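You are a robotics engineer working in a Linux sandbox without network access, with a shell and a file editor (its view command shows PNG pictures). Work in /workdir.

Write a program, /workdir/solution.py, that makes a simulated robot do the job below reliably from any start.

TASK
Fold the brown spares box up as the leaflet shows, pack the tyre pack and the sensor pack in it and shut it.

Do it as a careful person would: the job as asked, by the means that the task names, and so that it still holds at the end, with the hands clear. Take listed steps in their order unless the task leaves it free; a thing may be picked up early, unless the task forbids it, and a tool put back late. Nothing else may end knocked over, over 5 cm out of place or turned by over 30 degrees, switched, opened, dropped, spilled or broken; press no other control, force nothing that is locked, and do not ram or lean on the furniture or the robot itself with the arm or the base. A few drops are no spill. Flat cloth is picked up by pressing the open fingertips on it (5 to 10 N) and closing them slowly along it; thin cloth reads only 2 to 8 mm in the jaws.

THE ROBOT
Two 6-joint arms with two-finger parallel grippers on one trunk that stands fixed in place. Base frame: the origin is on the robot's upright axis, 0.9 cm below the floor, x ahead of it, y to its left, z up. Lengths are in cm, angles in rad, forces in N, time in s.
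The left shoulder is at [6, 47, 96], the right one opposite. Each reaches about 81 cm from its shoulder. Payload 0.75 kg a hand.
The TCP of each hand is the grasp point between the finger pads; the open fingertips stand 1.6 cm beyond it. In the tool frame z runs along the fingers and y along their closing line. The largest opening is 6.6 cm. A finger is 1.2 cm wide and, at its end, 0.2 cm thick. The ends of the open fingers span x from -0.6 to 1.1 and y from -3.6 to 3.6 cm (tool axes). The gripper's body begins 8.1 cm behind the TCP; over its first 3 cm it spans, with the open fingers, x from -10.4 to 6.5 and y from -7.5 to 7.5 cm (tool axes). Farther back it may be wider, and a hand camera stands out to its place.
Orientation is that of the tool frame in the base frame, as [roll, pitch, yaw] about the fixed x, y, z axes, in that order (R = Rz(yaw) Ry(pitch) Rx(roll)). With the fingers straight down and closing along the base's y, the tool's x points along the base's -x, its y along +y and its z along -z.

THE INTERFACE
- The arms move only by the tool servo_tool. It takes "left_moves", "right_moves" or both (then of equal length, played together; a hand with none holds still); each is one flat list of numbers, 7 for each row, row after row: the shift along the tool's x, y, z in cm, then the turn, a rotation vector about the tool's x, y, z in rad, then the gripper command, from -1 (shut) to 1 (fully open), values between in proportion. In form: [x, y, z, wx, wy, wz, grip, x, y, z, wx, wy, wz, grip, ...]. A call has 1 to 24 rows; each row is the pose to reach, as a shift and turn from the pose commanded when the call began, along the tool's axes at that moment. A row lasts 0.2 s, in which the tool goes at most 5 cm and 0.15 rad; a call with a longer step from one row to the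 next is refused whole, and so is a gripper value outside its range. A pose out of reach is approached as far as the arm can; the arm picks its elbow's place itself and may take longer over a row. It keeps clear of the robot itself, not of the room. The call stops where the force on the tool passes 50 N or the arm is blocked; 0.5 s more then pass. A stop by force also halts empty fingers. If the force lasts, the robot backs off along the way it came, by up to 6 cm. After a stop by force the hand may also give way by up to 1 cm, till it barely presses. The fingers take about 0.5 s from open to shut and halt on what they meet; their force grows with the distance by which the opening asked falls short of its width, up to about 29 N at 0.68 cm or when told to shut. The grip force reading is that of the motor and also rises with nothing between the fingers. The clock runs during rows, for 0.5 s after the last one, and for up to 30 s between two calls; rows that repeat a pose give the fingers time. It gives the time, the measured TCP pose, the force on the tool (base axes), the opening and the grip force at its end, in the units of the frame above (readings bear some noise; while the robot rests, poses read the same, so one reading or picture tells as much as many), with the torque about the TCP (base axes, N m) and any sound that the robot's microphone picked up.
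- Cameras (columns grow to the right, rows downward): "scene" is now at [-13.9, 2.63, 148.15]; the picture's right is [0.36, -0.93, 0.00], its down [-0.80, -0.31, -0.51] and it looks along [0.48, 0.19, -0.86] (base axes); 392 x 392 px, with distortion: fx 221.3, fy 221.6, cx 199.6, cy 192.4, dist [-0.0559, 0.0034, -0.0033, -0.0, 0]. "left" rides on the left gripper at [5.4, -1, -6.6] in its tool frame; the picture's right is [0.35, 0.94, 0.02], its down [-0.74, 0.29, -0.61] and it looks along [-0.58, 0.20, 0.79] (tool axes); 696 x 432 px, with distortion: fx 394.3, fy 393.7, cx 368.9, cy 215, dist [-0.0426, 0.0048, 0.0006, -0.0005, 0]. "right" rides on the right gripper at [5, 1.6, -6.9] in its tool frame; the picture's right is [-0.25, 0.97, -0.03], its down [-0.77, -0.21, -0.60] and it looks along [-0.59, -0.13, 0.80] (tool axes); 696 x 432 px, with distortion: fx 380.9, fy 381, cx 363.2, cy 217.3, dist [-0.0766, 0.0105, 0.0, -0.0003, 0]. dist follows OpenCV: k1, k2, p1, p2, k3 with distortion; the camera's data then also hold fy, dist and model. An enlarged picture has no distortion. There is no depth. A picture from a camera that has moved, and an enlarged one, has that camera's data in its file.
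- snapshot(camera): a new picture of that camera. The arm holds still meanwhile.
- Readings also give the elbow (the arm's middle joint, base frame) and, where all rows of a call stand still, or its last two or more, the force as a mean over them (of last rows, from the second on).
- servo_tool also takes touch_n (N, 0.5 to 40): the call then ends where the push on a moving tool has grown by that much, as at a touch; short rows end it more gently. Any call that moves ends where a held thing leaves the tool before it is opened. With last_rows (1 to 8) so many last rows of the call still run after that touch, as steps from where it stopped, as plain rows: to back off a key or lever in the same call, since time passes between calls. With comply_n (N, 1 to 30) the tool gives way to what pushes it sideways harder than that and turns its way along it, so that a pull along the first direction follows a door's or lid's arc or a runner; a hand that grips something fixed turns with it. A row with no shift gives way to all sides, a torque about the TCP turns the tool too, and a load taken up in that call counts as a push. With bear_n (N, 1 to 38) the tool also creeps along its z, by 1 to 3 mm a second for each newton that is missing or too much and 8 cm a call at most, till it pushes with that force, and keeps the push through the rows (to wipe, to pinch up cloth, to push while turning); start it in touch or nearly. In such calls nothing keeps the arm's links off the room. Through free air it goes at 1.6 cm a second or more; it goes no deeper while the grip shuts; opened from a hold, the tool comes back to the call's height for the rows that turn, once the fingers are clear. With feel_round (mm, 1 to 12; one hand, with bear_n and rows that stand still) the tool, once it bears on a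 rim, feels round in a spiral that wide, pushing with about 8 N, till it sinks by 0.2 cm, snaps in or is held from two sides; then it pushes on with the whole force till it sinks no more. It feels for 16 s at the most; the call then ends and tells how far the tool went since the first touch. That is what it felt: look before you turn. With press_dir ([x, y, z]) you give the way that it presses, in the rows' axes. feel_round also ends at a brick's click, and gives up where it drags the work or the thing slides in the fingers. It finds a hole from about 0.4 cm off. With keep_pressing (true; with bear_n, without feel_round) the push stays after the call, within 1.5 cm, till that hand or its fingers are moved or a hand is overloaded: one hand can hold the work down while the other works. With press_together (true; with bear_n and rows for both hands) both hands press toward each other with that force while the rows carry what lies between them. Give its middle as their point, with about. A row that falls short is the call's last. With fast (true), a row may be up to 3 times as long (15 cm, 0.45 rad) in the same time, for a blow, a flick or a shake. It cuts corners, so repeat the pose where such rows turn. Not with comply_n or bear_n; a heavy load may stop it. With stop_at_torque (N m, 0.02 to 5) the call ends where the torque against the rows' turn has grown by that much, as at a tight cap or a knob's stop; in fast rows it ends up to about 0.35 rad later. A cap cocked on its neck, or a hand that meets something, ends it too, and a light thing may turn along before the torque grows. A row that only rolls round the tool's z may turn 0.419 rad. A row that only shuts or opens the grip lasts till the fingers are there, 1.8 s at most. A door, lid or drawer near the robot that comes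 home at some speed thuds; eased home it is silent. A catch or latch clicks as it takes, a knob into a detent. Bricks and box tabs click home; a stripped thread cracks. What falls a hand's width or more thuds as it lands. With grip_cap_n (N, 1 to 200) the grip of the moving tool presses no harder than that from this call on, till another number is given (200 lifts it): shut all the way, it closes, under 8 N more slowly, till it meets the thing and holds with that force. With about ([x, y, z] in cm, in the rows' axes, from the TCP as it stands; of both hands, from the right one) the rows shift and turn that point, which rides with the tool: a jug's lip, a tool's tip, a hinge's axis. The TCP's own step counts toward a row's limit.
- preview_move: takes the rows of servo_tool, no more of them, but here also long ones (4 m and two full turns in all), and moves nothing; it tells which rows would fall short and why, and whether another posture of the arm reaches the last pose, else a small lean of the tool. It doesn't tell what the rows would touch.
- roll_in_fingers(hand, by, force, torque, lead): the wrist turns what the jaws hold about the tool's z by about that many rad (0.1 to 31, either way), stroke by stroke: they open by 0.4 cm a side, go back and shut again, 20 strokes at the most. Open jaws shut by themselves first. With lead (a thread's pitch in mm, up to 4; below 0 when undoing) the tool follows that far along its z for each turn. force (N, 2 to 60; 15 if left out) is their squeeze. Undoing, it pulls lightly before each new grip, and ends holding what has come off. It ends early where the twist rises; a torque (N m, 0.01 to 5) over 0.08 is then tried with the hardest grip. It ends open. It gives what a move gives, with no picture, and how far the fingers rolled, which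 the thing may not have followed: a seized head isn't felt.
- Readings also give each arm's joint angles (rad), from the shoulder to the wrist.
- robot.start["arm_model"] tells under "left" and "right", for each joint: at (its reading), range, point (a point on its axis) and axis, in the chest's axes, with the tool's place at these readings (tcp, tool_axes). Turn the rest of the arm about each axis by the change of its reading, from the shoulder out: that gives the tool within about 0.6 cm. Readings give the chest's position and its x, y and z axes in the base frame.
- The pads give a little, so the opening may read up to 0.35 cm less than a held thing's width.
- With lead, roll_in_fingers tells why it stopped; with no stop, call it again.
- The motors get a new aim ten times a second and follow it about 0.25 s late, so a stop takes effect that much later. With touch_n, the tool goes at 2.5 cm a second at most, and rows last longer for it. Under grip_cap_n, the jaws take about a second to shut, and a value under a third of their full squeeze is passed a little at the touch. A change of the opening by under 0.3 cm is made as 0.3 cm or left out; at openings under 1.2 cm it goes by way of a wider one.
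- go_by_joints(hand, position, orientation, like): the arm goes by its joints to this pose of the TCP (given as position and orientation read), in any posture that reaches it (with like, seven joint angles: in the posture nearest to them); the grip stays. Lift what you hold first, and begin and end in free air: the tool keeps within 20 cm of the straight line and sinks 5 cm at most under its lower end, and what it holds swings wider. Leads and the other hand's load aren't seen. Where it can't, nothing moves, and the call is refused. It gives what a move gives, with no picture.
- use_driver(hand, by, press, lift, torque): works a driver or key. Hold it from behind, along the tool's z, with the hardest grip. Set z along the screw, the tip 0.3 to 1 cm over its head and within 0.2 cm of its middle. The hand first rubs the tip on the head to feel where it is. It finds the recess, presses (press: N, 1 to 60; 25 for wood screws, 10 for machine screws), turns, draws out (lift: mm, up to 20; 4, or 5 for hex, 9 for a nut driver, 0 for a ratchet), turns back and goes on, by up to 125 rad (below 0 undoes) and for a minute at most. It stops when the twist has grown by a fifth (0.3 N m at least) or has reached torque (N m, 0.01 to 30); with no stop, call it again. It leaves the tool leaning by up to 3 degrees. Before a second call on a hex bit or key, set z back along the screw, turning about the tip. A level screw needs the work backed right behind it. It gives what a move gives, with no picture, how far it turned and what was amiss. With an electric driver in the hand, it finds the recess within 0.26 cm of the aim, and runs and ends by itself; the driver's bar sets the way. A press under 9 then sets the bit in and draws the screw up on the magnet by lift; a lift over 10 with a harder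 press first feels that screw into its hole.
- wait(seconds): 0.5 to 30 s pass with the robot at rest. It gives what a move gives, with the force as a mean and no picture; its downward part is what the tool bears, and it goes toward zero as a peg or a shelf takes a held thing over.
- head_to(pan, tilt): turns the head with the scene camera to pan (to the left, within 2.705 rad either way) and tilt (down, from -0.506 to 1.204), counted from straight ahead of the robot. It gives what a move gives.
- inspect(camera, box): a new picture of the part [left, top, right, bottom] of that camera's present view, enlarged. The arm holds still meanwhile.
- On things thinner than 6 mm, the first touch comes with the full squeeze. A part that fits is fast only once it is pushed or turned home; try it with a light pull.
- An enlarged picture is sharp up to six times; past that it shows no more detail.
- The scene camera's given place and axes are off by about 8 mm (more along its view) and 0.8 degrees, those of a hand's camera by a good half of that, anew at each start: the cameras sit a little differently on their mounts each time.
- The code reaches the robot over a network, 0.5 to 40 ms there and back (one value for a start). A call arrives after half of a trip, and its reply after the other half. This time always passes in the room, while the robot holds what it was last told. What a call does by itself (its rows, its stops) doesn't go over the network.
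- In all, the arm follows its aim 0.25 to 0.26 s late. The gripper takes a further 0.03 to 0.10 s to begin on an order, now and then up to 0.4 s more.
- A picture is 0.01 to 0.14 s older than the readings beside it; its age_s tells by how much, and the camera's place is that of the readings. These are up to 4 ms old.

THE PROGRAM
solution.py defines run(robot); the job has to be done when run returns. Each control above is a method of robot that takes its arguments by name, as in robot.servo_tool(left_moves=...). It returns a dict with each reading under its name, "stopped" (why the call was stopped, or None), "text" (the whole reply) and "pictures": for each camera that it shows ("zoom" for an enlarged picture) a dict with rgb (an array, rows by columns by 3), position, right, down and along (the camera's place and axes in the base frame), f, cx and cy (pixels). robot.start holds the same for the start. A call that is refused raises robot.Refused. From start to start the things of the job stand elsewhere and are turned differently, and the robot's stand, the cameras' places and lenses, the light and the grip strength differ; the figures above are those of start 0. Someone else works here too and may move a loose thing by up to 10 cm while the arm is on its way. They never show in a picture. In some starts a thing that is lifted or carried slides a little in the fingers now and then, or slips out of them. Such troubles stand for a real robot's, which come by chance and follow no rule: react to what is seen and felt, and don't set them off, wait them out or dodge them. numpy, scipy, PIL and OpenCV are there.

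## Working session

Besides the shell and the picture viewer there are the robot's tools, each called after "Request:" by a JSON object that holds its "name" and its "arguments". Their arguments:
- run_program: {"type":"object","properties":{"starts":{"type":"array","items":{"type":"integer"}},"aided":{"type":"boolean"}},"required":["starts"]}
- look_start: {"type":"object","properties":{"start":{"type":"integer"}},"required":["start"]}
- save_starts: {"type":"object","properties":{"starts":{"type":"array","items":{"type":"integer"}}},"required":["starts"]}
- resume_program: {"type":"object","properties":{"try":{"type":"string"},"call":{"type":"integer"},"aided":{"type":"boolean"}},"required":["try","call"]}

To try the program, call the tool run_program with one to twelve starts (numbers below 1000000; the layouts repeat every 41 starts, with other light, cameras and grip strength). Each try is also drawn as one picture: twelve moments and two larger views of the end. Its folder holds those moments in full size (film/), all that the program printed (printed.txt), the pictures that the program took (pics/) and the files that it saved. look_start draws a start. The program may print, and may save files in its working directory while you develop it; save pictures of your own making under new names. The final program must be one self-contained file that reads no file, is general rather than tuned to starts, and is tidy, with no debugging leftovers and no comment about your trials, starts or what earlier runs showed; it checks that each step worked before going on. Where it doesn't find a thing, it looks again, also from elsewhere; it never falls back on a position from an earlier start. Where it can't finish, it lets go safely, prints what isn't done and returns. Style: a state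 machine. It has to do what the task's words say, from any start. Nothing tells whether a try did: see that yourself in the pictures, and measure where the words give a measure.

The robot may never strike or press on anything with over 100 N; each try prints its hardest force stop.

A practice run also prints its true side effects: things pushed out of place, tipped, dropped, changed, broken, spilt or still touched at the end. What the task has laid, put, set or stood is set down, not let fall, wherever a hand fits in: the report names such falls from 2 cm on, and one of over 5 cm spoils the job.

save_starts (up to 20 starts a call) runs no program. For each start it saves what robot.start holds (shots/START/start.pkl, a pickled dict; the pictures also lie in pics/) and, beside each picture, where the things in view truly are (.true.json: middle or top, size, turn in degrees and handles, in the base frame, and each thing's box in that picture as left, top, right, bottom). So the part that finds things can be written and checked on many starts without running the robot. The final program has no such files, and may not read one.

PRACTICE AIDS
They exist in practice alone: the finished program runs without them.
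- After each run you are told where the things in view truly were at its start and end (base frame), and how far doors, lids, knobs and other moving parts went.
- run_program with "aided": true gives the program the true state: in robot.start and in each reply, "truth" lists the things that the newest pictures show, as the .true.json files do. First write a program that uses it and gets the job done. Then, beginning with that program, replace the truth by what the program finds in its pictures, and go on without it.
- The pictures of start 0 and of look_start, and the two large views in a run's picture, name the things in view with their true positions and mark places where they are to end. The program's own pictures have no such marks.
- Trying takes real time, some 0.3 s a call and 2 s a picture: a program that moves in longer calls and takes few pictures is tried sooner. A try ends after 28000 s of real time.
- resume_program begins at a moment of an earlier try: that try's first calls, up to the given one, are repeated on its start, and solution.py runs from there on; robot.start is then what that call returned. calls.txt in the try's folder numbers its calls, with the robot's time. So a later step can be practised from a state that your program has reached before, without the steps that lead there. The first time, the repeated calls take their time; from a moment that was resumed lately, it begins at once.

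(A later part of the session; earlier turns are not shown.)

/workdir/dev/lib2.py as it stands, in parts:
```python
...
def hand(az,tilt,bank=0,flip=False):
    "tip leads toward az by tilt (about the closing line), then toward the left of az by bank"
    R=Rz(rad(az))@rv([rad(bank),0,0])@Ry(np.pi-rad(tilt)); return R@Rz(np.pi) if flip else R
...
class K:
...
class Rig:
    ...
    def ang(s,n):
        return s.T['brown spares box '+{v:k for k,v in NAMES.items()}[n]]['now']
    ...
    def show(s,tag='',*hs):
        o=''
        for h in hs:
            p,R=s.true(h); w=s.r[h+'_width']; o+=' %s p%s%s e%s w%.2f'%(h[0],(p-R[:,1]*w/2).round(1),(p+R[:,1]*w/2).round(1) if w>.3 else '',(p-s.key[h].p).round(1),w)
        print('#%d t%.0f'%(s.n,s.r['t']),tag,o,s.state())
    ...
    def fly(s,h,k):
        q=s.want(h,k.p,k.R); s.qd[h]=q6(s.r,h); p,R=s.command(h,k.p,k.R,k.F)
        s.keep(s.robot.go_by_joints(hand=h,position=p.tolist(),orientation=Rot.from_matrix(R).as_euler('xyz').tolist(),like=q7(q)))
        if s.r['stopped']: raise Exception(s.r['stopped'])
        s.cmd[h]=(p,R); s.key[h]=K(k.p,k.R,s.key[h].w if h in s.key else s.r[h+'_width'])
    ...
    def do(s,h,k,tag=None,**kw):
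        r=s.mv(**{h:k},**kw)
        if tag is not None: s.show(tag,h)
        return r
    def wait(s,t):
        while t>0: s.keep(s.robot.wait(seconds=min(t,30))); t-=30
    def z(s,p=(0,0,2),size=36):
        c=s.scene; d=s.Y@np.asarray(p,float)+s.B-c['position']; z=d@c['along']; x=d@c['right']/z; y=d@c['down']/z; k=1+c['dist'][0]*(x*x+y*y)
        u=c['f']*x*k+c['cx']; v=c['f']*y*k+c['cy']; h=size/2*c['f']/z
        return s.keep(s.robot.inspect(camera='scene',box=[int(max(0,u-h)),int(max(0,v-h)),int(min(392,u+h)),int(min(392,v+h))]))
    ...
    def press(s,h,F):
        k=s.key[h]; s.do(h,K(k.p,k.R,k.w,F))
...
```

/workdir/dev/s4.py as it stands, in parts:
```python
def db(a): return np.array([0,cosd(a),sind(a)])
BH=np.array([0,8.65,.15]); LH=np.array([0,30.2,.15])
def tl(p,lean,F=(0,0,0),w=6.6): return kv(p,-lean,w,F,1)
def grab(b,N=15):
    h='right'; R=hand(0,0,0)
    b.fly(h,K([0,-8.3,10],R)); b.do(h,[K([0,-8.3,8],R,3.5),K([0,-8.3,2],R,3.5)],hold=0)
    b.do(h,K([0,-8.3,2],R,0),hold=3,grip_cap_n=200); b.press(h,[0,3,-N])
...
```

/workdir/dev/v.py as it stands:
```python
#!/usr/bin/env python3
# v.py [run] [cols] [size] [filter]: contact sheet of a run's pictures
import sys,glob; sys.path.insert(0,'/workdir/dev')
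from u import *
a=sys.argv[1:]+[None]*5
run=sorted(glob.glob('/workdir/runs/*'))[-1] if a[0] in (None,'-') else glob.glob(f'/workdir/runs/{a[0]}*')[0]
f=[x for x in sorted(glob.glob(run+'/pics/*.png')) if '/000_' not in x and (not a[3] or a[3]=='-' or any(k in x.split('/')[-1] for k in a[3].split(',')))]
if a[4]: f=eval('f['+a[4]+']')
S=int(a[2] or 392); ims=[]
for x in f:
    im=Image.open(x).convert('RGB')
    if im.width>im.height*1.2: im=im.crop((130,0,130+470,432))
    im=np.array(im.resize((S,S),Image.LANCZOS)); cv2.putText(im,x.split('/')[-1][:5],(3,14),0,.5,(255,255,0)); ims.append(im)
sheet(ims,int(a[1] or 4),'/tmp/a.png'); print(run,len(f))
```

View /tmp/a.png

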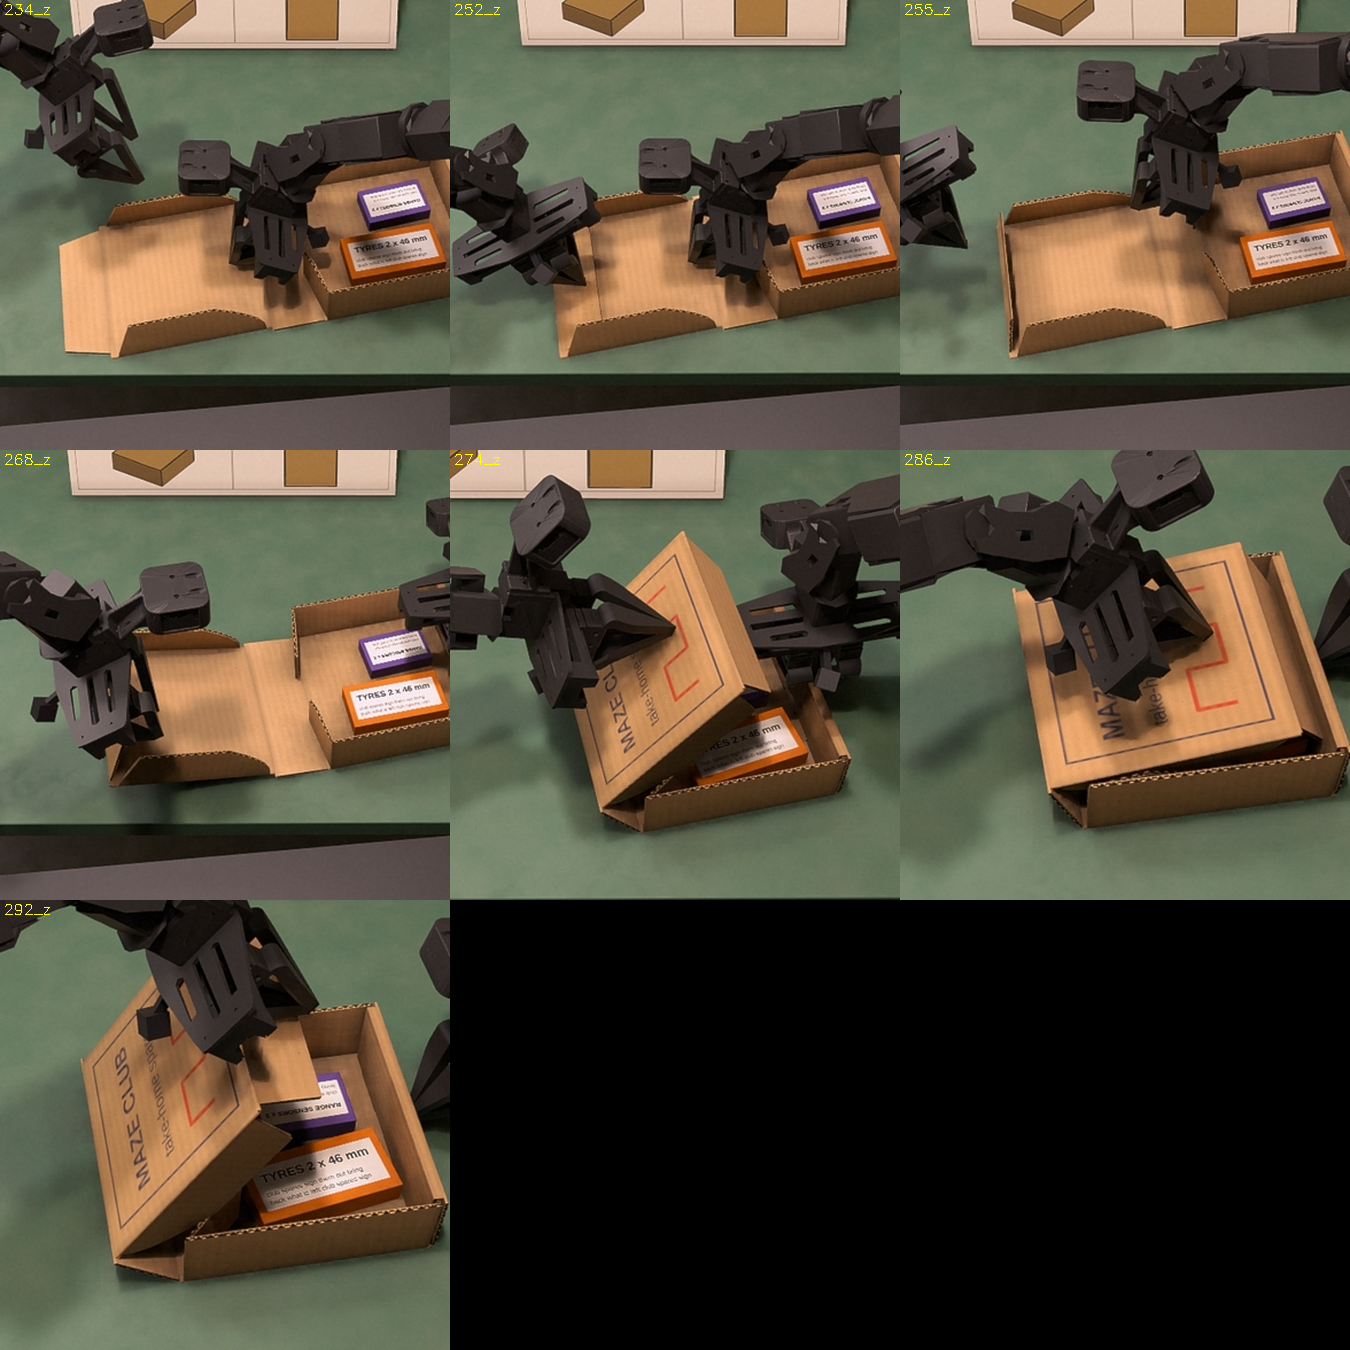

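```bash
cd /workdir/dev; cat > s6.py <<'E'
def lp(a,L,l,d=0,u=0): return BH+5.3*db(a)+l*db(a+L)+d*db(a+L+90)+[u,0,0]
def raise_lid(b):
    h='left'
    def at(a,w,back=0,T=0):
        R=hand(-90,55-a); return K(lp(a,0,4.5,2.2,-8.1)-back*R[:,2],R,w,T*(db(a)+.5*db(a+90)))
    b.fly(h,K([-8.1,19,9],at(0,4).R)); b.do(h,[K([-8.1,19,7],at(0,4).R,3.6),at(0,3.6)],'in'); b.do(h,at(0,0),'grip',hold=3)
    b.do(h,[at(a,0,0,4) for a in np.linspace(6,60,10)],'lift',step=2); b.wait(5); b.z((0,10,8),36)
    b.do(h,[at(a,0) for a in np.linspace(50,25,4)],'lower',step=2)
    b.do(h,[at(25,2.5)]*3+[at(25,2.5,9)],'free')
def bw(a,lean,w=0,r=4.3,N=2.5): return tl(BH+r*db(a)+.3*db(a-90),lean,N*db(a+90),w)
def both(a,L,r=3.6,l=4.8,F=(0,-3,0)):
    T=BH+r*db(a)+.2*db(a-90); d=lp(a,L,l,-.25)-T
    return tl(T,np.degrees(np.arctan2(d[2],-d[1])),F,min(6.6,np.linalg.norm(d)))
def shut(b):
    h='left'
    b.do(h,[K([-4,30,19],hand(-60,25)),tl([0,35,14],42,w=0),tl([0,33,2],46,w=0),tl([0,24,1.5],46,w=0)],'under',step=3,turn=.13)
    b.do(h,[tl([0,14.5,1.4],46,w=0)],'wedge',step=2); b.z((0,10,8),36)
    b.do(h,[bw(a,l) for a,l in ((22,47),(32,52),(42,57),(52,60),(62,62),(72,64),(82,64),(91,64))],'up'); b.wait(10); b.z((0,3,8),36)
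    b.do(h,[bw(a,60) for a in (80,70,60,50)],'back')
    k=b.key['right']; b.do('right',[K(k.p,k.R,0),K(k.p,k.R,3),K(k.p,k.R,3),K([0,-8.3,7],k.R,3),K([0,-13,7],hand(90,45),0),K([0,-11,4.3],hand(90,65),6),K([0,-9,4.3],hand(90,65),6)],'stop',turn=.13,step=2.5)
    b.do(h,[bw(a,62) for a in (60,70,80,90)],'up')
    b.do(h,[bw(90,62,w,3.8) for w in (1,2,3,4,5,6)],'open')
    for L in (30,40,50,60,68,72,76,80,85,90): b.do(h,both(90,L,l=np.interp(L,[30,70],[4.6,5.2])),str(L))
    b.z((0,3,4),30); b.do(h,both(90,98,l=5.2,F=(0,-3,-6)),'pressed'); b.wait(5); b.z((0,3,4),30); 
    k=b.key[h]; b.do(h,[K(k.p+[0,2,2],k.R,6.6),K(k.p+[0,10,8],k.R,6.6)],'off'); b.wait(3); b.z((0,3,4),30); b.show('end')
E
cat > r.py <<'E'
def main(robot):
    b=Rig(robot); b.fly('left',K([0,30,13],hand(-60,10)))
    grab(b,10); raise_lid(b); shut(b)
E
./mk s3.py s4.py s5.py s6.py r.py; grep -n inspect ../runs/044_start18/calls.txt | tail -7
```

```text
190:190 407.8 s inspect
207:207 441.8 s inspect
210:210 446.6 s inspect
222:222 471.5 s inspect
227:227 487.0 s inspect
239:239 504.2 s inspect
244:244 516.7 s inspect
```

Request:
{"name": "resume_program", "arguments": {"try": "044_start18", "call": 210, "aided": true}}

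```text
start 18: the program ran to its end; ended at 484 s after 17 calls; force stops 1, the hardest at 50 N; side effects: spares box front is still touched; spares box inner is still touched; spares box flap is still touched; picture: runs/045_start18/film.png
truly, at the start (base frame, cm): brown spares box middle [39.9, 3.4, 74.7], turned 6.0 degrees; tyre pack middle [34.4, -36.0, 75.5], turned -93.0 degrees; brown spares box inside top [39.8, 3.5, 74.9], turned 6.0 degrees; sensor pack middle [40.4, -24.4, 75.4], turned 104.0 degrees; brown spares box back wall middle [38.7, 14.6, 74.7], turned to -0.0 degrees (shut 90.0, open 0.0); brown spares box left side middle [28.6, 2.2, 74.7], turned to 0.0 degrees (shut 90.0, open 0.0); brown spares box left back ear middle [27.5, 13.4, 74.7], turned to 0.0 degrees (shut 90.0, open 0.0); brown spares box right side middle [51.1, 4.5, 74.7], turned to -0.0 degrees (shut 90.0, open 0.0); brown spares box front wall middle [41.0, -7.9, 74.7], turned to -0.0 degrees (shut 90.0, open 0.0); brown spares box left front ear middle [29.8, -9.0, 74.7], turned to -0.0 degrees (shut 90.0, open 0.0); brown spares box right back ear middle [49.9, 15.7, 74.7], turned to 0.0 degrees (shut 90.0, open 0.0); brown spares box lid middle [37.6, 25.4, 74.7], turned to 0.0 degrees (shut 90.0, open 0.0); brown spares box left lid wing middle [27.4, 24.7, 74.7], turned to 0.0 degrees (shut 90.0, open 0.0); brown spares box wall top middle [41.3, -10.9, 74.7], turned to -0.0 degrees (shut 90.0, open 0.0); brown spares box inner wall middle [41.6, -13.8, 74.7], turned to -0.0 degrees (shut 90.0, open 0.0); brown spares box right front ear middle [52.2, -6.7, 74.7], turned to -0.0 degrees (shut 90.0, open 0.0)
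truly, at the end (base frame, cm): brown spares box middle [41.7, -17.2, 74.7], turned 2.0 degrees; tyre pack middle [38.6, -17.4, 75.8], turned -88.0 degrees; brown spares box inside top [41.7, -17.1, 74.9], turned 2.0 degrees; sensor pack middle [45.1, -19.1, 75.7], turned 95.0 degrees; brown spares box inner wall middle [42.0, -25.2, 77.5], turned to 97.4 degrees (shut 90.0, open 0.0); brown spares box front wall middle [42.0, -25.9, 77.4], turned to 90.3 degrees (shut 90.0, open 0.0); brown spares box wall top middle [42.0, -25.5, 80.1], turned to 83.1 degrees (shut 90.0, open 0.0); brown spares box lid middle [40.9, 2.7, 80.5], turned to 39.7 degrees (shut 90.0, open 0.0); brown spares box right front ear middle [47.8, -25.3, 77.4], turned to 89.8 degrees (shut 90.0, open 0.0); brown spares box lid flap middle [40.7, 6.7, 86.9], turned to 111.6 degrees (shut 90.0, open 0.0); brown spares box right lid wing middle [48.7, 1.9, 82.2], turned to 102.6 degrees (shut 90.0, open 0.0); brown spares box left lid wing middle [32.8, 1.3, 82.2], turned to 91.2 degrees (shut 90.0, open 0.0); brown spares box right side middle [50.4, -16.9, 77.4], turned to 89.0 degrees (shut 90.0, open 0.0); brown spares box left side middle [33.0, -17.6, 77.4], turned to 89.0 degrees (shut 90.0, open 0.0); brown spares box back wall middle [41.2, -5.9, 74.8], turned to 2.7 degrees (shut 90.0, open 0.0); brown spares box right back ear middle [47.1, -8.2, 77.4], turned to 80.6 degrees (shut 90.0, open 0.0)
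truly, parts that move: brown spares box back wall turns from 90 (shut) to 0 (open) degrees: -0 at the start, -0.1 to 43.5 on the way, 2.7 at the end; brown spares box left side turns from 90 (shut) to 0 (open) degrees: 0 at the start, 0 to 89.7 on the way, 89 at the end; brown spares box left back ear turns from 90 (shut) to 0 (open) degrees: 0 at the start, 0 to 85.6 on the way, 82.5 at the end; brown spares box right side turns from 90 (shut) to 0 (open) degrees: -0 at the start, -0 to 89.4 on the way, 89 at the end; brown spares box front wall turns from 90 (shut) to 0 (open) degrees: -0 at the start, -0 to 90.3 on the way, 90.3 at the end; brown spares box left front ear turns from 90 (shut) to 0 (open) degrees: -0 at the start, -0 to -0 on the way, -0 at the end; brown spares box right back ear turns from 90 (shut) to 0 (open) degrees: 0 at the start, 0 to 85.6 on the way, 80.6 at the end; brown spares box lid turns from 90 (shut) to 0 (open) degrees: 0 at the start, 0 to 39.7 on the way, 39.7 at the end
```

```bash
cd /workdir; dev/o2; dev/v.py - 3 400 zoom 1:
```

```text
#8 t459 in  l p[-9.9 18.5  2.5][-6.3 18.5  2.5] e[-0.   0.1  0.1] w3.60 RW=103 LW=98 FL=103 |box [-0.  -0.1  0.1] 0 0
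#9 t461 grip  l p[-8.3 18.4  2.5] e[-0.1 -0.   0.1] w0.20 RW=103 LW=92 FL=103 |box [-0.  -0.1  0.1] 0 0
#10 t465 lift  l p[-8.2 12.4  9.9] e[-0.   0.7  0.2] w0.20 BW=27 LID=36 RW=103 LW=93 FL=103 |box [-0.  -0.2  1. ] 0 6
#13 t473 lower  l p[-8.3 16.3  6.2] e[-0.1 -0.3 -0.1] w0.20 BW=16 LID=16 RW=103 LW=91 FL=103 |box [-0.  -0.1  0.2] 0 0
#14 t476 free  l p[-9.4 21.1 14.2][-6.9 21.1 14.2] e[-0.1 -0.   0.1] w2.48 BW=15 LID=12 RW=103 LW=91 FL=103 |box [-0.  -0.1  0.1] 0 0
#16 t482 under  l p[-0.2 24.   1.2] e[-0.2  0.  -0.3] w0.00 BW=16 LID=12 RW=103 LW=91 FL=103 |box [-0.  -0.1  0.1] 0 0
  MSG ['stops so far: 1, the hardest at 50 N', 'stopped in row 6 (left hand): the force on the tool passed its limit at 50 N (the readings are from after the stop); the commanded pose is now the measured one']
Traceback (most recent call last):
  File "solution.py", line 208, in run
    try: main(robot)
         ~~~~^^^^^^^
  File "solution.py", line 354, in main
    grab(b,10); raise_lid(b); shut(b)
                              ~~~~^^^
  File "solution.py", line 343, in shut
    b.do(h,[tl([0,14.5,1.4],46,w=0)],'wedge',step=2); b.z((0,10,8),36)
    ~~~~^^^^^^^^^^^^^^^^^^^^^^^^^^^^^^^^^^^^^^^^^^^^
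Exception: stopped in row 6 (left hand): the force on the tool passed its limit at 50 N (the readings are from after the stop); the commanded pose is now the measured one

/workdir/runs/045_start18 1
```

View /tmp/a.png

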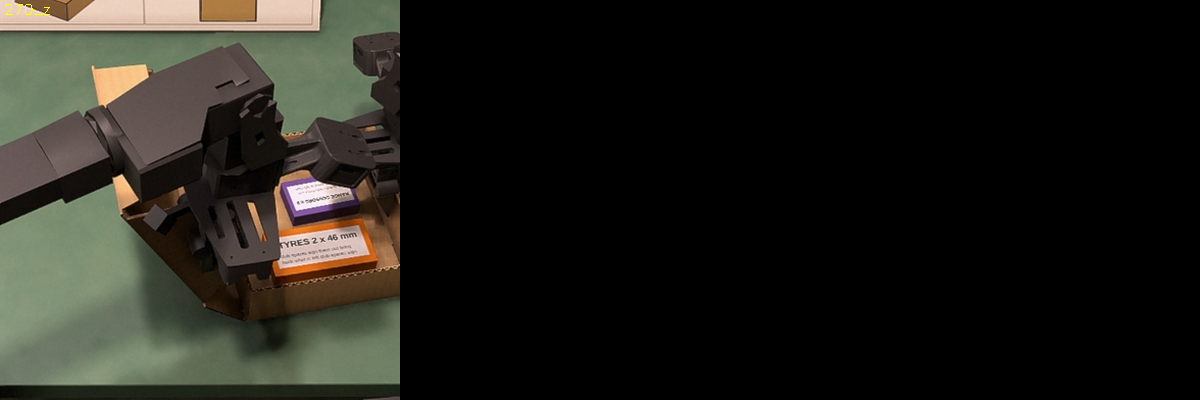

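```bash
cd /workdir/dev; cat > s6.py <<'E'
def lp(a,L,l,d=0,u=0): return BH+5.3*db(a)+l*db(a+L)+d*db(a+L+90)+[u,0,0]
def raise_lid(b):
    h='left'
    def at(a,w,back=0,T=0):
        R=hand(-90,44-a); return K(lp(a,0,10,1.8,-8.1)-back*R[:,2],R,w,T*(db(a)+.2*db(a+90)))
    b.fly(h,at(0,4,8)); b.do(h,[at(0,4,6),at(0,4)],'in'); b.do(h,at(0,0),'grip',hold=3)
    b.do(h,[at(a,0,0,3) for a in np.linspace(6,48,8)],'lift',step=2); b.wait(3)
    b.do(h,[at(a,0) for a in np.linspace(42,20,4)],'lower',step=2)
    b.do(h,[at(20,2.5)]*3+[at(20,2.5,5)],'free')
def shut(b):
    h='left'
    b.do(h,[K([0,36,13],hand(-90,40)),K([0,33,1.2],hand(-90,46)),K([0,28,1.2],hand(-90,46))],'under',step=2.5)
    b.do(h,[K(lp(a,0,r,-.4),hand(-90,t)) for a,r,t in ((9,12,54),(16,10,64),(24,9,75),(34,9,85),(46,9.2,88),(56,9.4,88),(66,9.6,85),(76,9.8,80),(86,10,80),(96,10.1,80))],'up',step=2,turn=.12); b.wait(10); b.z((0,3,8),36)
    b.do(h,[K(lp(a,0,r,-.4),hand(-90,t)) for a,r,t in ((80,10,84),(65,10,88),(50,10,90),(46,8,90),(50,6,88))],'back',step=2,turn=.12)
    k=b.key['right']; b.do('right',[K(k.p,k.R,0),K(k.p,k.R,3),K(k.p,k.R,3),K([0,-8.3,7],k.R,3),K([0,-13,7],hand(90,45),0),K([0,-11,4.3],hand(90,65),6),K([0,-9,4.3],hand(90,65),6)],'stop',turn=.13,step=2.5)
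    b.do(h,[K(lp(a,0,r,-.4),hand(-90,t)) for a,r,t in ((60,6,88),(70,6.1,86),(80,6.2,84),(90,6.3,80))],'up',step=2,turn=.12)
    def on(L,a=90): return K(lp(a,L,6.3+L/60,-.3),hand(-90,np.interp(L,[0,50,90],[80,70,46])))
    for L in (10,20,30,40,50,60,68,72,76,80,85,90): b.do(h,on(L),str(L))
    b.z((0,3,4),30); b.press(h,[0,0,-10]); b.show('pressed',h); b.wait(5);b.z((0,3,4),30); k=b.key[h]; b.do(h,[K(k.p+[0,1,3],k.R),K(k.p+[0,14,9],hand(-90,80))],'off'); b.wait(3); b.z((0,3,4),30); b.show('end')
E
./mk s3.py s4.py s5.py s6.py r.py
```

```text
(no output)
```

Request:
{"name": "resume_program", "arguments": {"try": "044_start18", "call": 210, "aided": true}}

```text
start 18: the program ran to its end; ended at 527 s after 40 calls; force stops 0; side effects: none; picture: runs/046_start18/film.png
truly, at the start (base frame, cm): brown spares box middle [39.9, 3.4, 74.7], turned 6.0 degrees; tyre pack middle [34.4, -36.0, 75.5], turned -93.0 degrees; brown spares box inside top [39.8, 3.5, 74.9], turned 6.0 degrees; sensor pack middle [40.4, -24.4, 75.4], turned 104.0 degrees; brown spares box back wall middle [38.7, 14.6, 74.7], turned to -0.0 degrees (shut 90.0, open 0.0); brown spares box left side middle [28.6, 2.2, 74.7], turned to 0.0 degrees (shut 90.0, open 0.0); brown spares box left back ear middle [27.5, 13.4, 74.7], turned to 0.0 degrees (shut 90.0, open 0.0); brown spares box right side middle [51.1, 4.5, 74.7], turned to -0.0 degrees (shut 90.0, open 0.0); brown spares box front wall middle [41.0, -7.9, 74.7], turned to -0.0 degrees (shut 90.0, open 0.0); brown spares box left front ear middle [29.8, -9.0, 74.7], turned to -0.0 degrees (shut 90.0, open 0.0); brown spares box right back ear middle [49.9, 15.7, 74.7], turned to 0.0 degrees (shut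 90.0, open 0.0); brown spares box lid middle [37.6, 25.4, 74.7], turned to 0.0 degrees (shut 90.0, open 0.0); brown spares box left lid wing middle [27.4, 24.7, 74.7], turned to 0.0 degrees (shut 90.0, open 0.0); brown spares box wall top middle [41.3, -10.9, 74.7], turned to -0.0 degrees (shut 90.0, open 0.0); brown spares box inner wall middle [41.6, -13.8, 74.7], turned to -0.0 degrees (shut 90.0, open 0.0); brown spares box right front ear middle [52.2, -6.7, 74.7], turned to -0.0 degrees (shut 90.0, open 0.0)
truly, at the end (base frame, cm): brown spares box middle [39.6, -14.0, 74.7], turned 7.0 degrees; tyre pack middle [37.2, -16.3, 75.8], turned -78.0 degrees; brown spares box inside top [39.6, -13.9, 74.9], turned 7.0 degrees; sensor pack middle [43.2, -15.8, 75.7], turned 100.0 degrees; brown spares box wall top middle [40.6, -22.3, 80.0], turned to 85.0 degrees (shut 90.0, open 0.0); brown spares box front wall middle [40.6, -22.7, 77.4], turned to 89.5 degrees (shut 90.0, open 0.0); brown spares box inner wall middle [40.5, -22.0, 77.5], turned to 94.2 degrees (shut 90.0, open 0.0); brown spares box lid middle [38.4, -4.0, 86.9], turned to 50.7 degrees (shut 90.0, open 0.0); brown spares box lid flap middle [38.9, -7.8, 93.9], turned to 102.3 degrees (shut 90.0, open 0.0); brown spares box right lid wing middle [46.4, -5.1, 86.7], turned to 102.6 degrees (shut 90.0, open 0.0); brown spares box left lid wing middle [30.8, -7.0, 86.7], turned to 97.5 degrees (shut 90.0, open 0.0); brown spares box back wall middle [38.4, -3.8, 76.8], turned to 52.1 degrees (shut 90.0, open 0.0); brown spares box right side middle [48.3, -13.0, 77.4], turned to 88.9 degrees (shut 90.0, open 0.0); brown spares box left side middle [31.0, -15.1, 77.4], turned to 88.9 degrees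 (shut 90.0, open 0.0); brown spares box right back ear middle [44.5, -5.8, 77.4], turned to 103.4 degrees (shut 90.0, open 0.0); brown spares box left back ear middle [32.9, -7.1, 77.4], turned to 103.5 degrees (shut 90.0, open 0.0)
truly, parts that move: brown spares box back wall turns from 90 (shut) to 0 (open) degrees: -0 at the start, -0 to 91.9 on the way, 52.1 at the end; brown spares box left side turns from 90 (shut) to 0 (open) degrees: 0 at the start, 0 to 89.7 on the way, 88.9 at the end; brown spares box left back ear turns from 90 (shut) to 0 (open) degrees: 0 at the start, 0 to 172 on the way, 103.5 at the end; brown spares box right side turns from 90 (shut) to 0 (open) degrees: -0 at the start, -0 to 89.4 on the way, 88.9 at the end; brown spares box front wall turns from 90 (shut) to 0 (open) degrees: -0 at the start, -0 to 90.5 on the way, 89.5 at the end; brown spares box left front ear turns from 90 (shut) to 0 (open) degrees: -0 at the start, -0 to -0 on the way, -0 at the end; brown spares box right back ear turns from 90 (shut) to 0 (open) degrees: 0 at the start, 0 to 172 on the way, 103.4 at the end; brown spares box lid turns from 90 (shut) to 0 (open) degrees: 0 at the start, 0 to 84.4 on the way, 50.7 at the end
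```

```bash
cd /workdir; dev/o2; dev/v.py - 4 400 zoom 1:
```

```text
#8 t459 in  l p[-10.2  24.    2. ][-6.2 24.   2. ] e[-0.1  0.1  0. ] w3.96 RW=103 LW=98 FL=103 |box [0.  0.  0.1] 0 0
#9 t460 grip  l p[-8.4 24.   1.9] e[-0.2  0.1 -0. ] w0.20 RW=103 LW=92 FL=103 |box [0.  0.  0.1] 0 0
#10 t464 lift  l p[-8.1 18.6 12.4] e[ 0.1  1.  -0.3] w0.20 BW=23 LID=24 RW=103 LW=92 FL=103 |box [0.  0.  0.6] 0 3
#12 t470 lower  l p[-8.3 22.7  6.7] e[-0.1  0.3 -0.4] w0.20 BW=12 LID=9 RW=103 LW=92 FL=103 |box [0.  0.  0.1] 0 0
#13 t472 free  l p[-9.4 24.4 11.6][-6.9 24.4 11.6] e[-0.  -0.  -0.1] w2.48 BW=6 LID=6 RW=103 LW=92 FL=103 |box [0.  0.  0.1] 0 0
#14 t476 under  l p[-0.2 28.1  1.1] e[-0.2  0.1 -0.1] w0.00 BW=8 LID=8 RW=103 LW=92 FL=103 |box [0.  0.  0.1] 0 0
#15 t480 up  l p[ 0.2  7.7 15.5] e[0.2 0.2 0. ] w0.00 BW=34 LID=80 RW=103 LW=92 FL=102 |box [0.  0.  0.5] 0 3
#18 t494 back  l p[ 0.1 16.4  8.6] e[0.1 0.2 0.1] w0.00 BW=18 LID=54 RW=102 LW=92 FL=102 |box [0.  0.1 0.1] 0 0
#20 t500 stop  r p[ 3.  -9.   4.6][-3.  -9.   4.6] e[0.  0.  0.3] w6.04 BW=18 LID=54 RW=102 LW=92 FL=102 |box [0.1 0.1 0.1] 0 0
#21 t502 up  l p[ 0.8  9.5 11.8] e[0.8 0.5 0. ] w0.00 BW=36 LID=77 RW=103 LW=92 FL=102 |box [ 0.5 -0.1  0.9] -1 6
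#22 t503 10  l p[ 0.9  8.5 11.9] e[0.9 0.7 0. ] w0.00 BW=43 LID=75 RW=103 LW=93 FL=102 |box [ 0.7 -0.1  0.9] -1 5
#23 t504 20  l p[ 1.   7.2 12. ] e[1.  0.6 0.2] w0.00 BW=52 LID=72 RW=103 LW=99 FL=102 |box [ 0.7 -0.1  0.9] -1 5
#24 t505 30  l p[ 0.9  6.  11.7] e[0.9 0.5 0.2] w0.00 BW=62 LID=69 RW=106 LW=104 FL=102 |box [ 0.7 -0.2  0.8] -1 5
#25 t506 40  l p[ 0.8  4.9 11.2] e[0.8 0.5 0.3] w0.00 BW=70 LID=66 RW=109 LW=106 FL=102 |box [ 0.6 -0.2  0.7] -1 4
#26 t506 50  l p[ 0.4  3.7 10.5] e[0.4 0.3 0.2] w0.00 BW=78 LID=66 RW=109 LW=106 FL=102 |box [ 0.4 -0.1  0.1] 0 0
#27 t508 60  l p[0.3 2.7 9.8] e[0.3 0.2 0.5] w0.00 BW=82 LID=68 RW=109 LW=106 FL=102 |box [ 0.3 -0.1  0.1] 0 0
#28 t509 68  l p[0.3 2.  8.9] e[0.3 0.1 0.4] w0.00 BW=85 LID=73 RW=109 LW=106 FL=102 |box [ 0.3 -0.1  0.1] 0 0
#29 t510 72  l p[0.3 1.7 8.5] e[0.3 0.1 0.4] w0.00 BW=86 LID=76 RW=109 LW=105 FL=102 |box [ 0.3 -0.1  0.1] 0 0
#30 t510 76  l p[0.3 1.4 8.1] e[0.3 0.1 0.6] w0.00 BW=87 LID=78 RW=109 LW=105 FL=102 |box [ 0.3 -0.1  0.1] 0 0
#31 t511 80  l p[0.3 1.2 7.7] e[0.3 0.  0.6] w0.00 BW=88 LID=79 RW=109 LW=106 FL=102 |box [ 0.3 -0.1  0.1] 0 0
#32 t512 85  l p[0.4 1.  7.3] e[ 0.4 -0.   0.8] w0.00 BW=90 LID=81 RW=110 LW=109 FL=102 |box [ 0.3 -0.1  0.1] 0 0
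#33 t513 90  l p[0.5 0.7 7.1] e[ 0.5 -0.1  1.3] w0.00 BW=92 LID=81 RW=113 LW=112 FL=102 |box [ 0.4 -0.2  0.1] 0 0
#35 t514 pressed  l p[0.4 0.6 7. ] e[ 0.4 -0.3  1.3] w0.00 BW=92 LID=82 RW=116 LW=114 FL=102 |box [ 0.4 -0.2  0.1] 0 0
#38 t523 off  l p[ 0.1 14.7 14.8] e[ 0.1 -0.1  0. ] w0.00 BW=52 LID=51 RW=103 LW=98 FL=102 |box [-0.1  0.7  0.1] 0 0
#40 t527 end  BW=52 LID=51 RW=103 LW=98 FL=102 |box [-0.1  0.7  0.1] 0 0
/workdir/runs/046_start18 4
```

View /tmp/a.png

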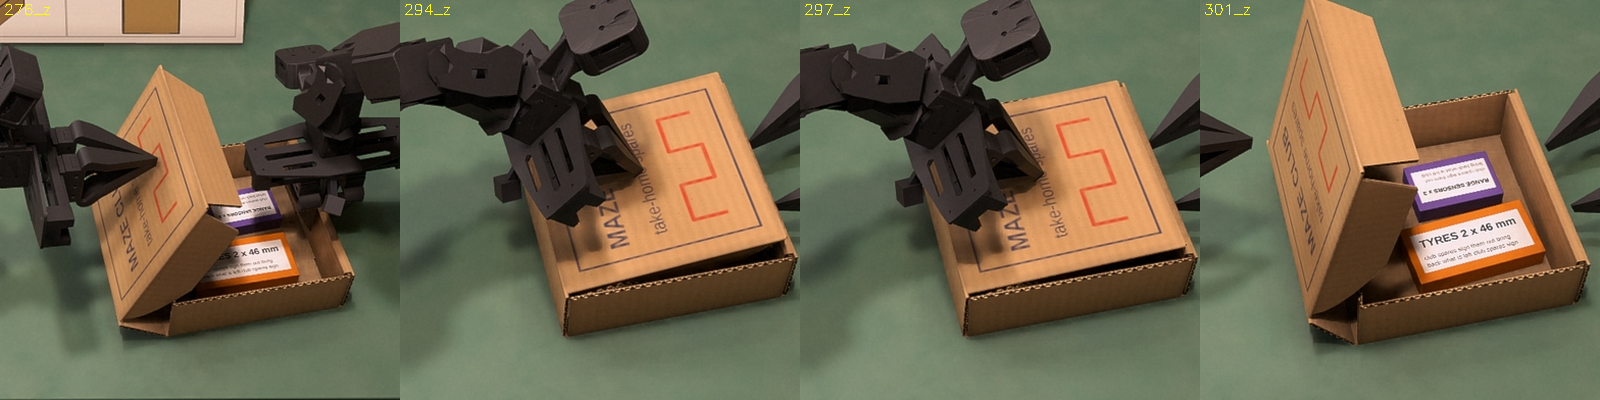

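```bash
cd /workdir/dev; python3 - <<'E'
s=open('s6.py').read()
s=s[:s.index('def shut')]+'''def shut(b):
    h='left'
    b.do(h,[K([0,36,13],hand(-90,40)),K([0,33,1.2],hand(-90,46)),K([0,27,1.2],hand(-90,46))],'under',step=2.5)
    b.do(h,[K(lp(a,0,12.5+a/60,-.4),hand(-90,t)) for a,t in ((9,54),(16,64),(24,75),(34,85),(46,88),(56,88),(66,85),(76,80),(86,80),(96,80))],'up',step=2,turn=.12)
    b.do(h,K(lp(90,20,14,-.4),hand(-90,80)),'up'); b.wait(10); b.z((0,3,8),36)
    b.do(h,[K(lp(a,0,r,-.4),hand(-90,t)) for a,r,t in ((90,14,84),(76,14,84),(62,14,88),(48,14,90),(46,9,90),(50,8.5,88))],'back',step=2,turn=.12)
    k=b.key['right']; b.do('right',[K(k.p,k.R,0),K(k.p,k.R,3),K(k.p,k.R,3),K([0,-8.3,7],k.R,3),K([0,-13,7],hand(90,45),0),K([0,-11,4.3],hand(90,65),6),K([0,-9,4.3],hand(90,65),6)],'stop',turn=.13,step=2.5)
    b.do(h,[K(lp(a,L,8.5,-.4),hand(-90,t)) for a,L,t in ((55,8,88),(65,10,86),(75,13,84),(85,16,80))],'up',step=2,turn=.12)
    def on(L,a=90): return K(lp(a,L,8.6,-.3),hand(-90,np.interp(L,[0,50,90],[80,70,46])))
    for L in (20,30,40,50,60,68,72,76,80,85,90): b.do(h,on(L),str(L))
    b.z((0,3,4),30); b.press(h,[0,0,-10]); b.show('pressed',h); b.wait(5)
    b.do('right',[K([0,-11,5],hand(90,60),0),K([0,-10,9],hand(90,30),0),K([0,-6.8,8],hand(90,20),0),K([0,-6.8,5.6],hand(90,20),0),K([0,-6.8,5.6],hand(90,20),0,[0,0,-20])],'front')
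    b.z((0,3,4),30); b.do('right',[K([0,-7,9],hand(90,20),0),K([0,-15,9],hand(90,40),0)])
    k=b.key[h]; b.do(h,[K(k.p+[0,1,3],k.R),K(k.p+[0,17,9],hand(-90,80))],'off'); b.wait(3); b.z((0,3,4),30); b.show('end')
'''
open('s6.py','w').write(s)
E
./mk s3.py s4.py s5.py s6.py r.py
```

```text
(no output)
```

Request:
{"name": "resume_program", "arguments": {"try": "044_start18", "call": 210, "aided": true}}

```text
start 18: the program ran to its end; ended at 536 s after 42 calls; force stops 0; side effects: spares box front is still touched; spares box roll is still touched; spares box left dust is still touched; spares box left front ear is still touched; spares box inner is still touched; picture: runs/047_start18/film.png
truly, at the start (base frame, cm): brown spares box middle [39.9, 3.4, 74.7], turned 6.0 degrees; tyre pack middle [34.4, -36.0, 75.5], turned -93.0 degrees; brown spares box inside top [39.8, 3.5, 74.9], turned 6.0 degrees; sensor pack middle [40.4, -24.4, 75.4], turned 104.0 degrees; brown spares box back wall middle [38.7, 14.6, 74.7], turned to -0.0 degrees (shut 90.0, open 0.0); brown spares box left side middle [28.6, 2.2, 74.7], turned to 0.0 degrees (shut 90.0, open 0.0); brown spares box left back ear middle [27.5, 13.4, 74.7], turned to 0.0 degrees (shut 90.0, open 0.0); brown spares box right side middle [51.1, 4.5, 74.7], turned to -0.0 degrees (shut 90.0, open 0.0); brown spares box front wall middle [41.0, -7.9, 74.7], turned to -0.0 degrees (shut 90.0, open 0.0); brown spares box left front ear middle [29.8, -9.0, 74.7], turned to -0.0 degrees (shut 90.0, open 0.0); brown spares box right back ear middle [49.9, 15.7, 74.7], turned to 0.0 degrees (shut 90.0, open 0.0); brown spares box lid middle [37.6, 25.4, 74.7], turned to 0.0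 degrees (shut 90.0, open 0.0); brown spares box left lid wing middle [27.4, 24.7, 74.7], turned to 0.0 degrees (shut 90.0, open 0.0); brown spares box wall top middle [41.3, -10.9, 74.7], turned to -0.0 degrees (shut 90.0, open 0.0); brown spares box inner wall middle [41.6, -13.8, 74.7], turned to -0.0 degrees (shut 90.0, open 0.0); brown spares box right front ear middle [52.2, -6.7, 74.7], turned to -0.0 degrees (shut 90.0, open 0.0)
truly, at the end (base frame, cm): brown spares box middle [32.6, -32.7, 82.8], turned 82.0 degrees; tyre pack middle [33.7, -31.2, 83.2], turned -12.0 degrees; brown spares box inside top [32.5, -32.6, 83.0], turned 82.0 degrees; sensor pack middle [37.5, -27.4, 80.8], turned 168.0 degrees; brown spares box wall top middle [41.9, -32.6, 86.3], turned to 87.4 degrees (shut 90.0, open 0.0); brown spares box inner wall middle [40.9, -33.4, 83.9], turned to 93.1 degrees (shut 90.0, open 0.0); brown spares box front wall middle [41.6, -33.5, 83.8], turned to 89.5 degrees (shut 90.0, open 0.0); brown spares box right front ear middle [42.0, -28.1, 81.8], turned to 89.6 degrees (shut 90.0, open 0.0); brown spares box left front ear middle [40.5, -38.8, 86.0], turned to 90.0 degrees (shut 90.0, open 0.0); brown spares box right side middle [34.3, -23.8, 82.1], turned to 89.1 degrees (shut 90.0, open 0.0); brown spares box left side middle [32.1, -39.8, 88.4], turned to 89.0 degrees (shut 90.0, open 0.0); brown spares box right back ear middle [25.4, -24.7, 84.7], turned to 79.9 degrees (shut 90.0, open 0.0); brown spares box left back ear middle [24.0, -35.4, 88.9], turned to 81.9 degrees (shut 90.0, open 0.0); brown spares box back wall middle [22.9, -31.7, 82.0], turned to -73.7 degrees (shut 90.0, open 0.0); brown spares box lid middle [21.1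, -35.3, 72.3], turned to -25.9 degrees (shut 90.0, open 0.0); brown spares box right lid wing middle [20.6, -26.5, 68.5], turned to 54.3 degrees (shut 90.0, open 0.0)
truly, parts that move: brown spares box back wall turns from 90 (shut) to 0 (open) degrees: -0 at the start, -75.3 to 27.3 on the way, -73.7 at the end; brown spares box left side turns from 90 (shut) to 0 (open) degrees: 0 at the start, 0 to 89.7 on the way, 89 at the end; brown spares box left back ear turns from 90 (shut) to 0 (open) degrees: 0 at the start, 0 to 82.6 on the way, 81.9 at the end; brown spares box right side turns from 90 (shut) to 0 (open) degrees: -0 at the start, -0 to 89.4 on the way, 89.1 at the end; brown spares box front wall turns from 90 (shut) to 0 (open) degrees: -0 at the start, -0 to 90.4 on the way, 89.5 at the end; brown spares box left front ear turns from 90 (shut) to 0 (open) degrees: -0 at the start, -0 to 90 on the way, 90 at the end; brown spares box right back ear turns from 90 (shut) to 0 (open) degrees: 0 at the start, 0 to 82.5 on the way, 79.9 at the end; brown spares box lid turns from 90 (shut) to 0 (open) degrees: 0 at the start, -29.3 to 85.9 on the way, -25.9 at the end
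```

```bash
cd /workdir; dev/o2 | tail -n +6; dev/v.py - 4 400 zoom 1:
```

```text
#14 t476 under  l p[-0.  27.1  1.2] e[-0.   0.1 -0. ] w0.00 BW=11 LID=10 RW=103 LW=91 FL=103 |box [0.  0.  0.1] 0 0
#15 t480 up  l p[ 0.   7.1 19.6] e[0.  0.  0.1] w0.00 BW=18 LID=74 RW=102 LW=91 FL=103 |box [0.  0.  0.2] 0 1
#16 t482 up  l p[ 0.1  4.2 19.1] e[ 0.1 -0.   0.3] w0.00 BW=17 LID=86 RW=102 LW=91 FL=103 |box [0.  0.  0.1] 0 0
#19 t496 back  l p[ 2.2 19.3 12.9] e[2.2 1.5 2.5] w0.00 LID=40 RW=102 LW=91 FL=130 |box [ 0.8 -1.6  0.1] -2 0
#21 t502 stop  r p[ 3.  -9.   4.5][-3.  -8.9  4.6] e[-0.   0.   0.3] w5.97 BW=-19 LID=-12 RW=54 LW=97 FL=102 |box [-7.8 -9.1  0.7] 67 4
#22 t505 up  l p[ 0.   7.9 14.1] e[0.  0.1 0.2] w0.00 BW=-19 LID=-12 RW=54 LW=97 FL=102 |box [-7.8 -9.1  0.7] 67 4
#23 t506 20  l p[ 0.   6.  13.9] e[0.  0.  0.3] w0.00 BW=-19 LID=-12 RW=54 LW=97 FL=102 |box [-7.8 -9.1  0.7] 67 4
#24 t507 30  l p[-0.1  4.5 13.3] e[-0.1 -0.1  0.3] w0.00 BW=-19 LID=-12 RW=54 LW=97 FL=102 |box [-7.8 -9.1  0.7] 67 4
#25 t508 40  l p[-0.1  3.4 12.6] e[-0.1  0.1  0.3] w0.00 BW=-19 LID=-12 RW=54 LW=97 FL=102 |box [-7.8 -9.1  0.7] 67 4
#26 t509 50  l p[-0.2  2.3 11.5] e[-0.2  0.   0.3] w0.00 BW=-19 LID=-12 RW=54 LW=97 FL=102 |box [-7.8 -9.1  0.7] 67 4
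#27 t510 60  l p[-0.1  1.4 10.4] e[-0.1  0.   0.4] w0.00 BW=-19 LID=-12 RW=54 LW=97 FL=102 |box [-7.8 -9.1  0.7] 67 4
#28 t511 68  l p[-0.2  0.8  9.2] e[-0.2  0.   0.2] w0.00 BW=-19 LID=-12 RW=54 LW=97 FL=102 |box [-7.8 -9.1  0.7] 67 4
#29 t512 72  l p[-0.1  0.7  8.6] e[-0.1  0.1  0.2] w0.00 BW=-19 LID=-12 RW=54 LW=97 FL=102 |box [-7.8 -9.1  0.7] 67 4
#30 t512 76  l p[-0.1  0.4  8. ] e[-0.1  0.1  0.2] w0.00 BW=-19 LID=-12 RW=54 LW=97 FL=102 |box [-7.8 -9.1  0.7] 67 4
#31 t513 80  l p[-0.   0.3  7.5] e[-0.   0.   0.3] w0.00 BW=-19 LID=-12 RW=54 LW=97 FL=102 |box [-7.8 -9.1  0.7] 67 4
#32 t514 85  l p[0.1 0.2 6.7] e[0.1 0.1 0.2] w0.00 BW=-19 LID=-12 RW=54 LW=97 FL=102 |box [-7.8 -9.1  0.7] 67 4
#33 t515 90  l p[0.1 0.1 6.1] e[0.1 0.  0.3] w0.00 BW=-19 LID=-12 RW=54 LW=97 FL=102 |box [-7.8 -9.1  0.7] 67 4
#35 t516 pressed  l p[-0.3  1.1  2.9] e[-0.3  1.1 -2.8] w0.00 BW=-19 LID=-12 RW=54 LW=97 |box [-7.8 -9.1  0.7] 67 4
#37 t526 front  r p[ 0.6 -7.   6.1][-1.2 -7.   6.1] e[-0.3 -0.2  0.5] w1.82 BW=-75 LID=-29 RW=54 LW=130 |box [-9.7 -9.5  6.1] 74 41
#40 t532 off  l p[-0.  17.  14.8] e[-0. -0.  0.] w0.00 BW=-74 LID=-26 RW=54 LW=130 |box [ -9.3 -17.    8.2] 75 24
#42 t536 end  BW=-74 LID=-26 RW=54 LW=130 |box [ -9.3 -17.    8.2] 75 24
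/workdir/runs/047_start18 4
```

View /tmp/a.png

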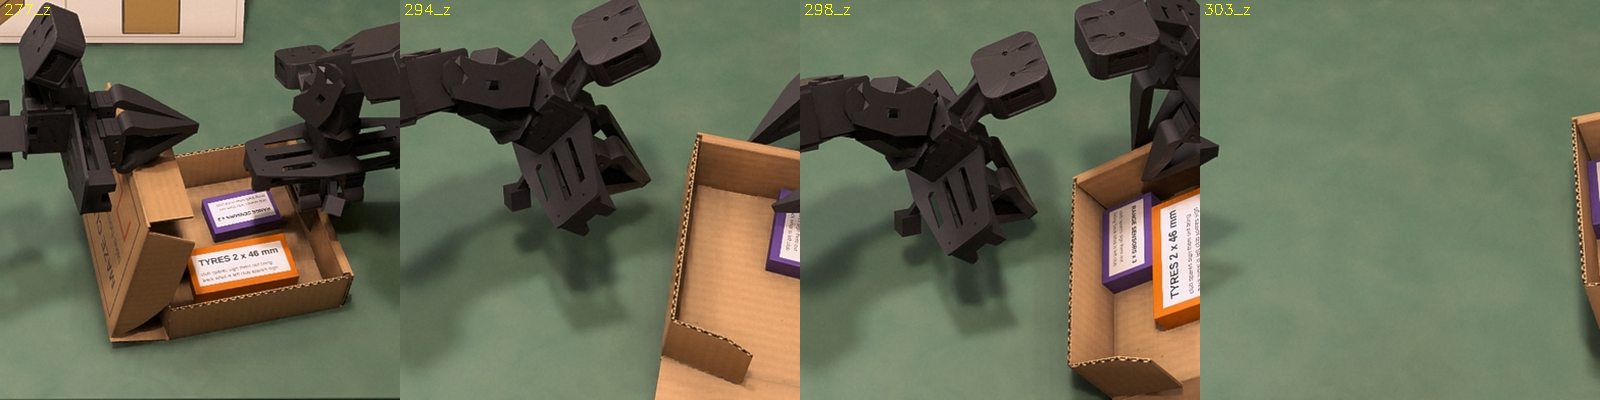

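```bash
cd /workdir/dev; cat > s6.py <<'E'
def lp(a,L,l,d=0,u=0): return BH+5.3*db(a)+l*db(a+L)+d*db(a+L+90)+[u,0,0]
def raise_lid(b):
    h='left'
    def at(a,w,back=0,T=0):
        R=hand(-90,50-a); return K(lp(a,0,4.5,2.0,-8.1)-back*R[:,2],R,w,T*db(a+90))
    b.fly(h,K([-8.1,19,9],at(0,4).R)); b.do(h,[K([-8.1,19,7],at(0,4).R,3.6),at(0,3.6)],'in'); b.do(h,at(0,0),'grip',hold=3)
    b.do(h,[at(a,0,0,1.5) for a in np.linspace(6,48,8)],'lift',step=2); b.wait(3)
    b.do(h,[at(a,0) for a in np.linspace(40,18,4)],'lower',step=2)
    b.do(h,[at(18,2.5)]*3+[at(18,2.5,3),K([-8.1,19,14],at(18,0).R,2.5)],'free')
    b.do(h,[K([-14,19,14],hand(-50,35)),K([-13,18,3],hand(-20,42)),K([-11,17.7,.7],hand(-20,42))],'side',step=2.5,turn=.13)
    for a,u,az,t in ((6,-8.2,-20,42),(12,-7.5,-20,48),(20,-7,-25,57),(30,-6.5,-30,66),(45,-6,-40,76),(60,-5.5,-55,80),(75,-5.5,-70,80),(92,-5.5,-80,80)):
        b.do(h,K(lp(a,0,3.5,-.4,u),hand(az,t),0,1.5*db(a+90)),str(a),turn=.13)
    b.do(h,K(lp(90,15,3.5,-.3,u),hand(az,t),0,1.5*db(a+90)),'up'); b.wait(10); b.z((0,3,8),36)
    assert b.ang('BW')>75
    b.do(h,[K(lp(a,0,3.5,-.4,u),hand(az,t)) for a,az,t in ((80,-80,82),(65,-85,86),(50,-90,88))]+[K(lp(42,0,6,-.4),hand(-90,88))],'back',step=2,turn=.12)
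    k=b.key['right']; b.do('right',[K(k.p,k.R,0),K(k.p,k.R,3),K(k.p,k.R,3),K([0,-8.3,7],k.R,3),K([0,-13,7],hand(90,45),0),K([0,-11,4.3],hand(90,65),6),K([0,-9,4.3],hand(90,65),6)],'stop',turn=.13,step=2.5); b.z((0,3,8),36)
def shut(b):
    h='left'; l=6
    b.do(h,[K(lp(a,L,l,-.4),hand(-90,t)) for a,L,t in ((55,8,88),(65,10,86),(75,13,84),(85,16,80))],'up',step=2,turn=.12)
    def on(L,a=90): return K(lp(a,L,l+.2,-.3),hand(-90,np.interp(L,[0,50,90],[80,70,46])))
    for L in (20,30,40,50,60,68,72,76,80,85,90):
        b.do(h,on(L),str(L)); assert b.ang('BW')>70
    b.z((0,3,4),30); b.wait(5)
    b.do('right',[K([0,-11,5],hand(90,60),0),K([0,-10,9],hand(90,30),0),K([0,-6.8,8],hand(90,30),0),K([0,-6.8,5.8],hand(90,30),0),K([0,-6.8,5.8],hand(90,30),0,[0,0,-8])],'front')
    b.z((0,3,4),30); b.do('right',[K([0,-7,9],hand(90,30),0),K([0,-15,9],hand(90,40),0)])
    k=b.key[h]; b.do(h,[K(k.p+[0,1,3],k.R),K(k.p+[0,17,9],hand(-90,80))],'off'); b.wait(3); b.z((0,3,4),30); b.show('end')
E
./mk s3.py s4.py s5.py s6.py r.py
```

```text
(no output)
```

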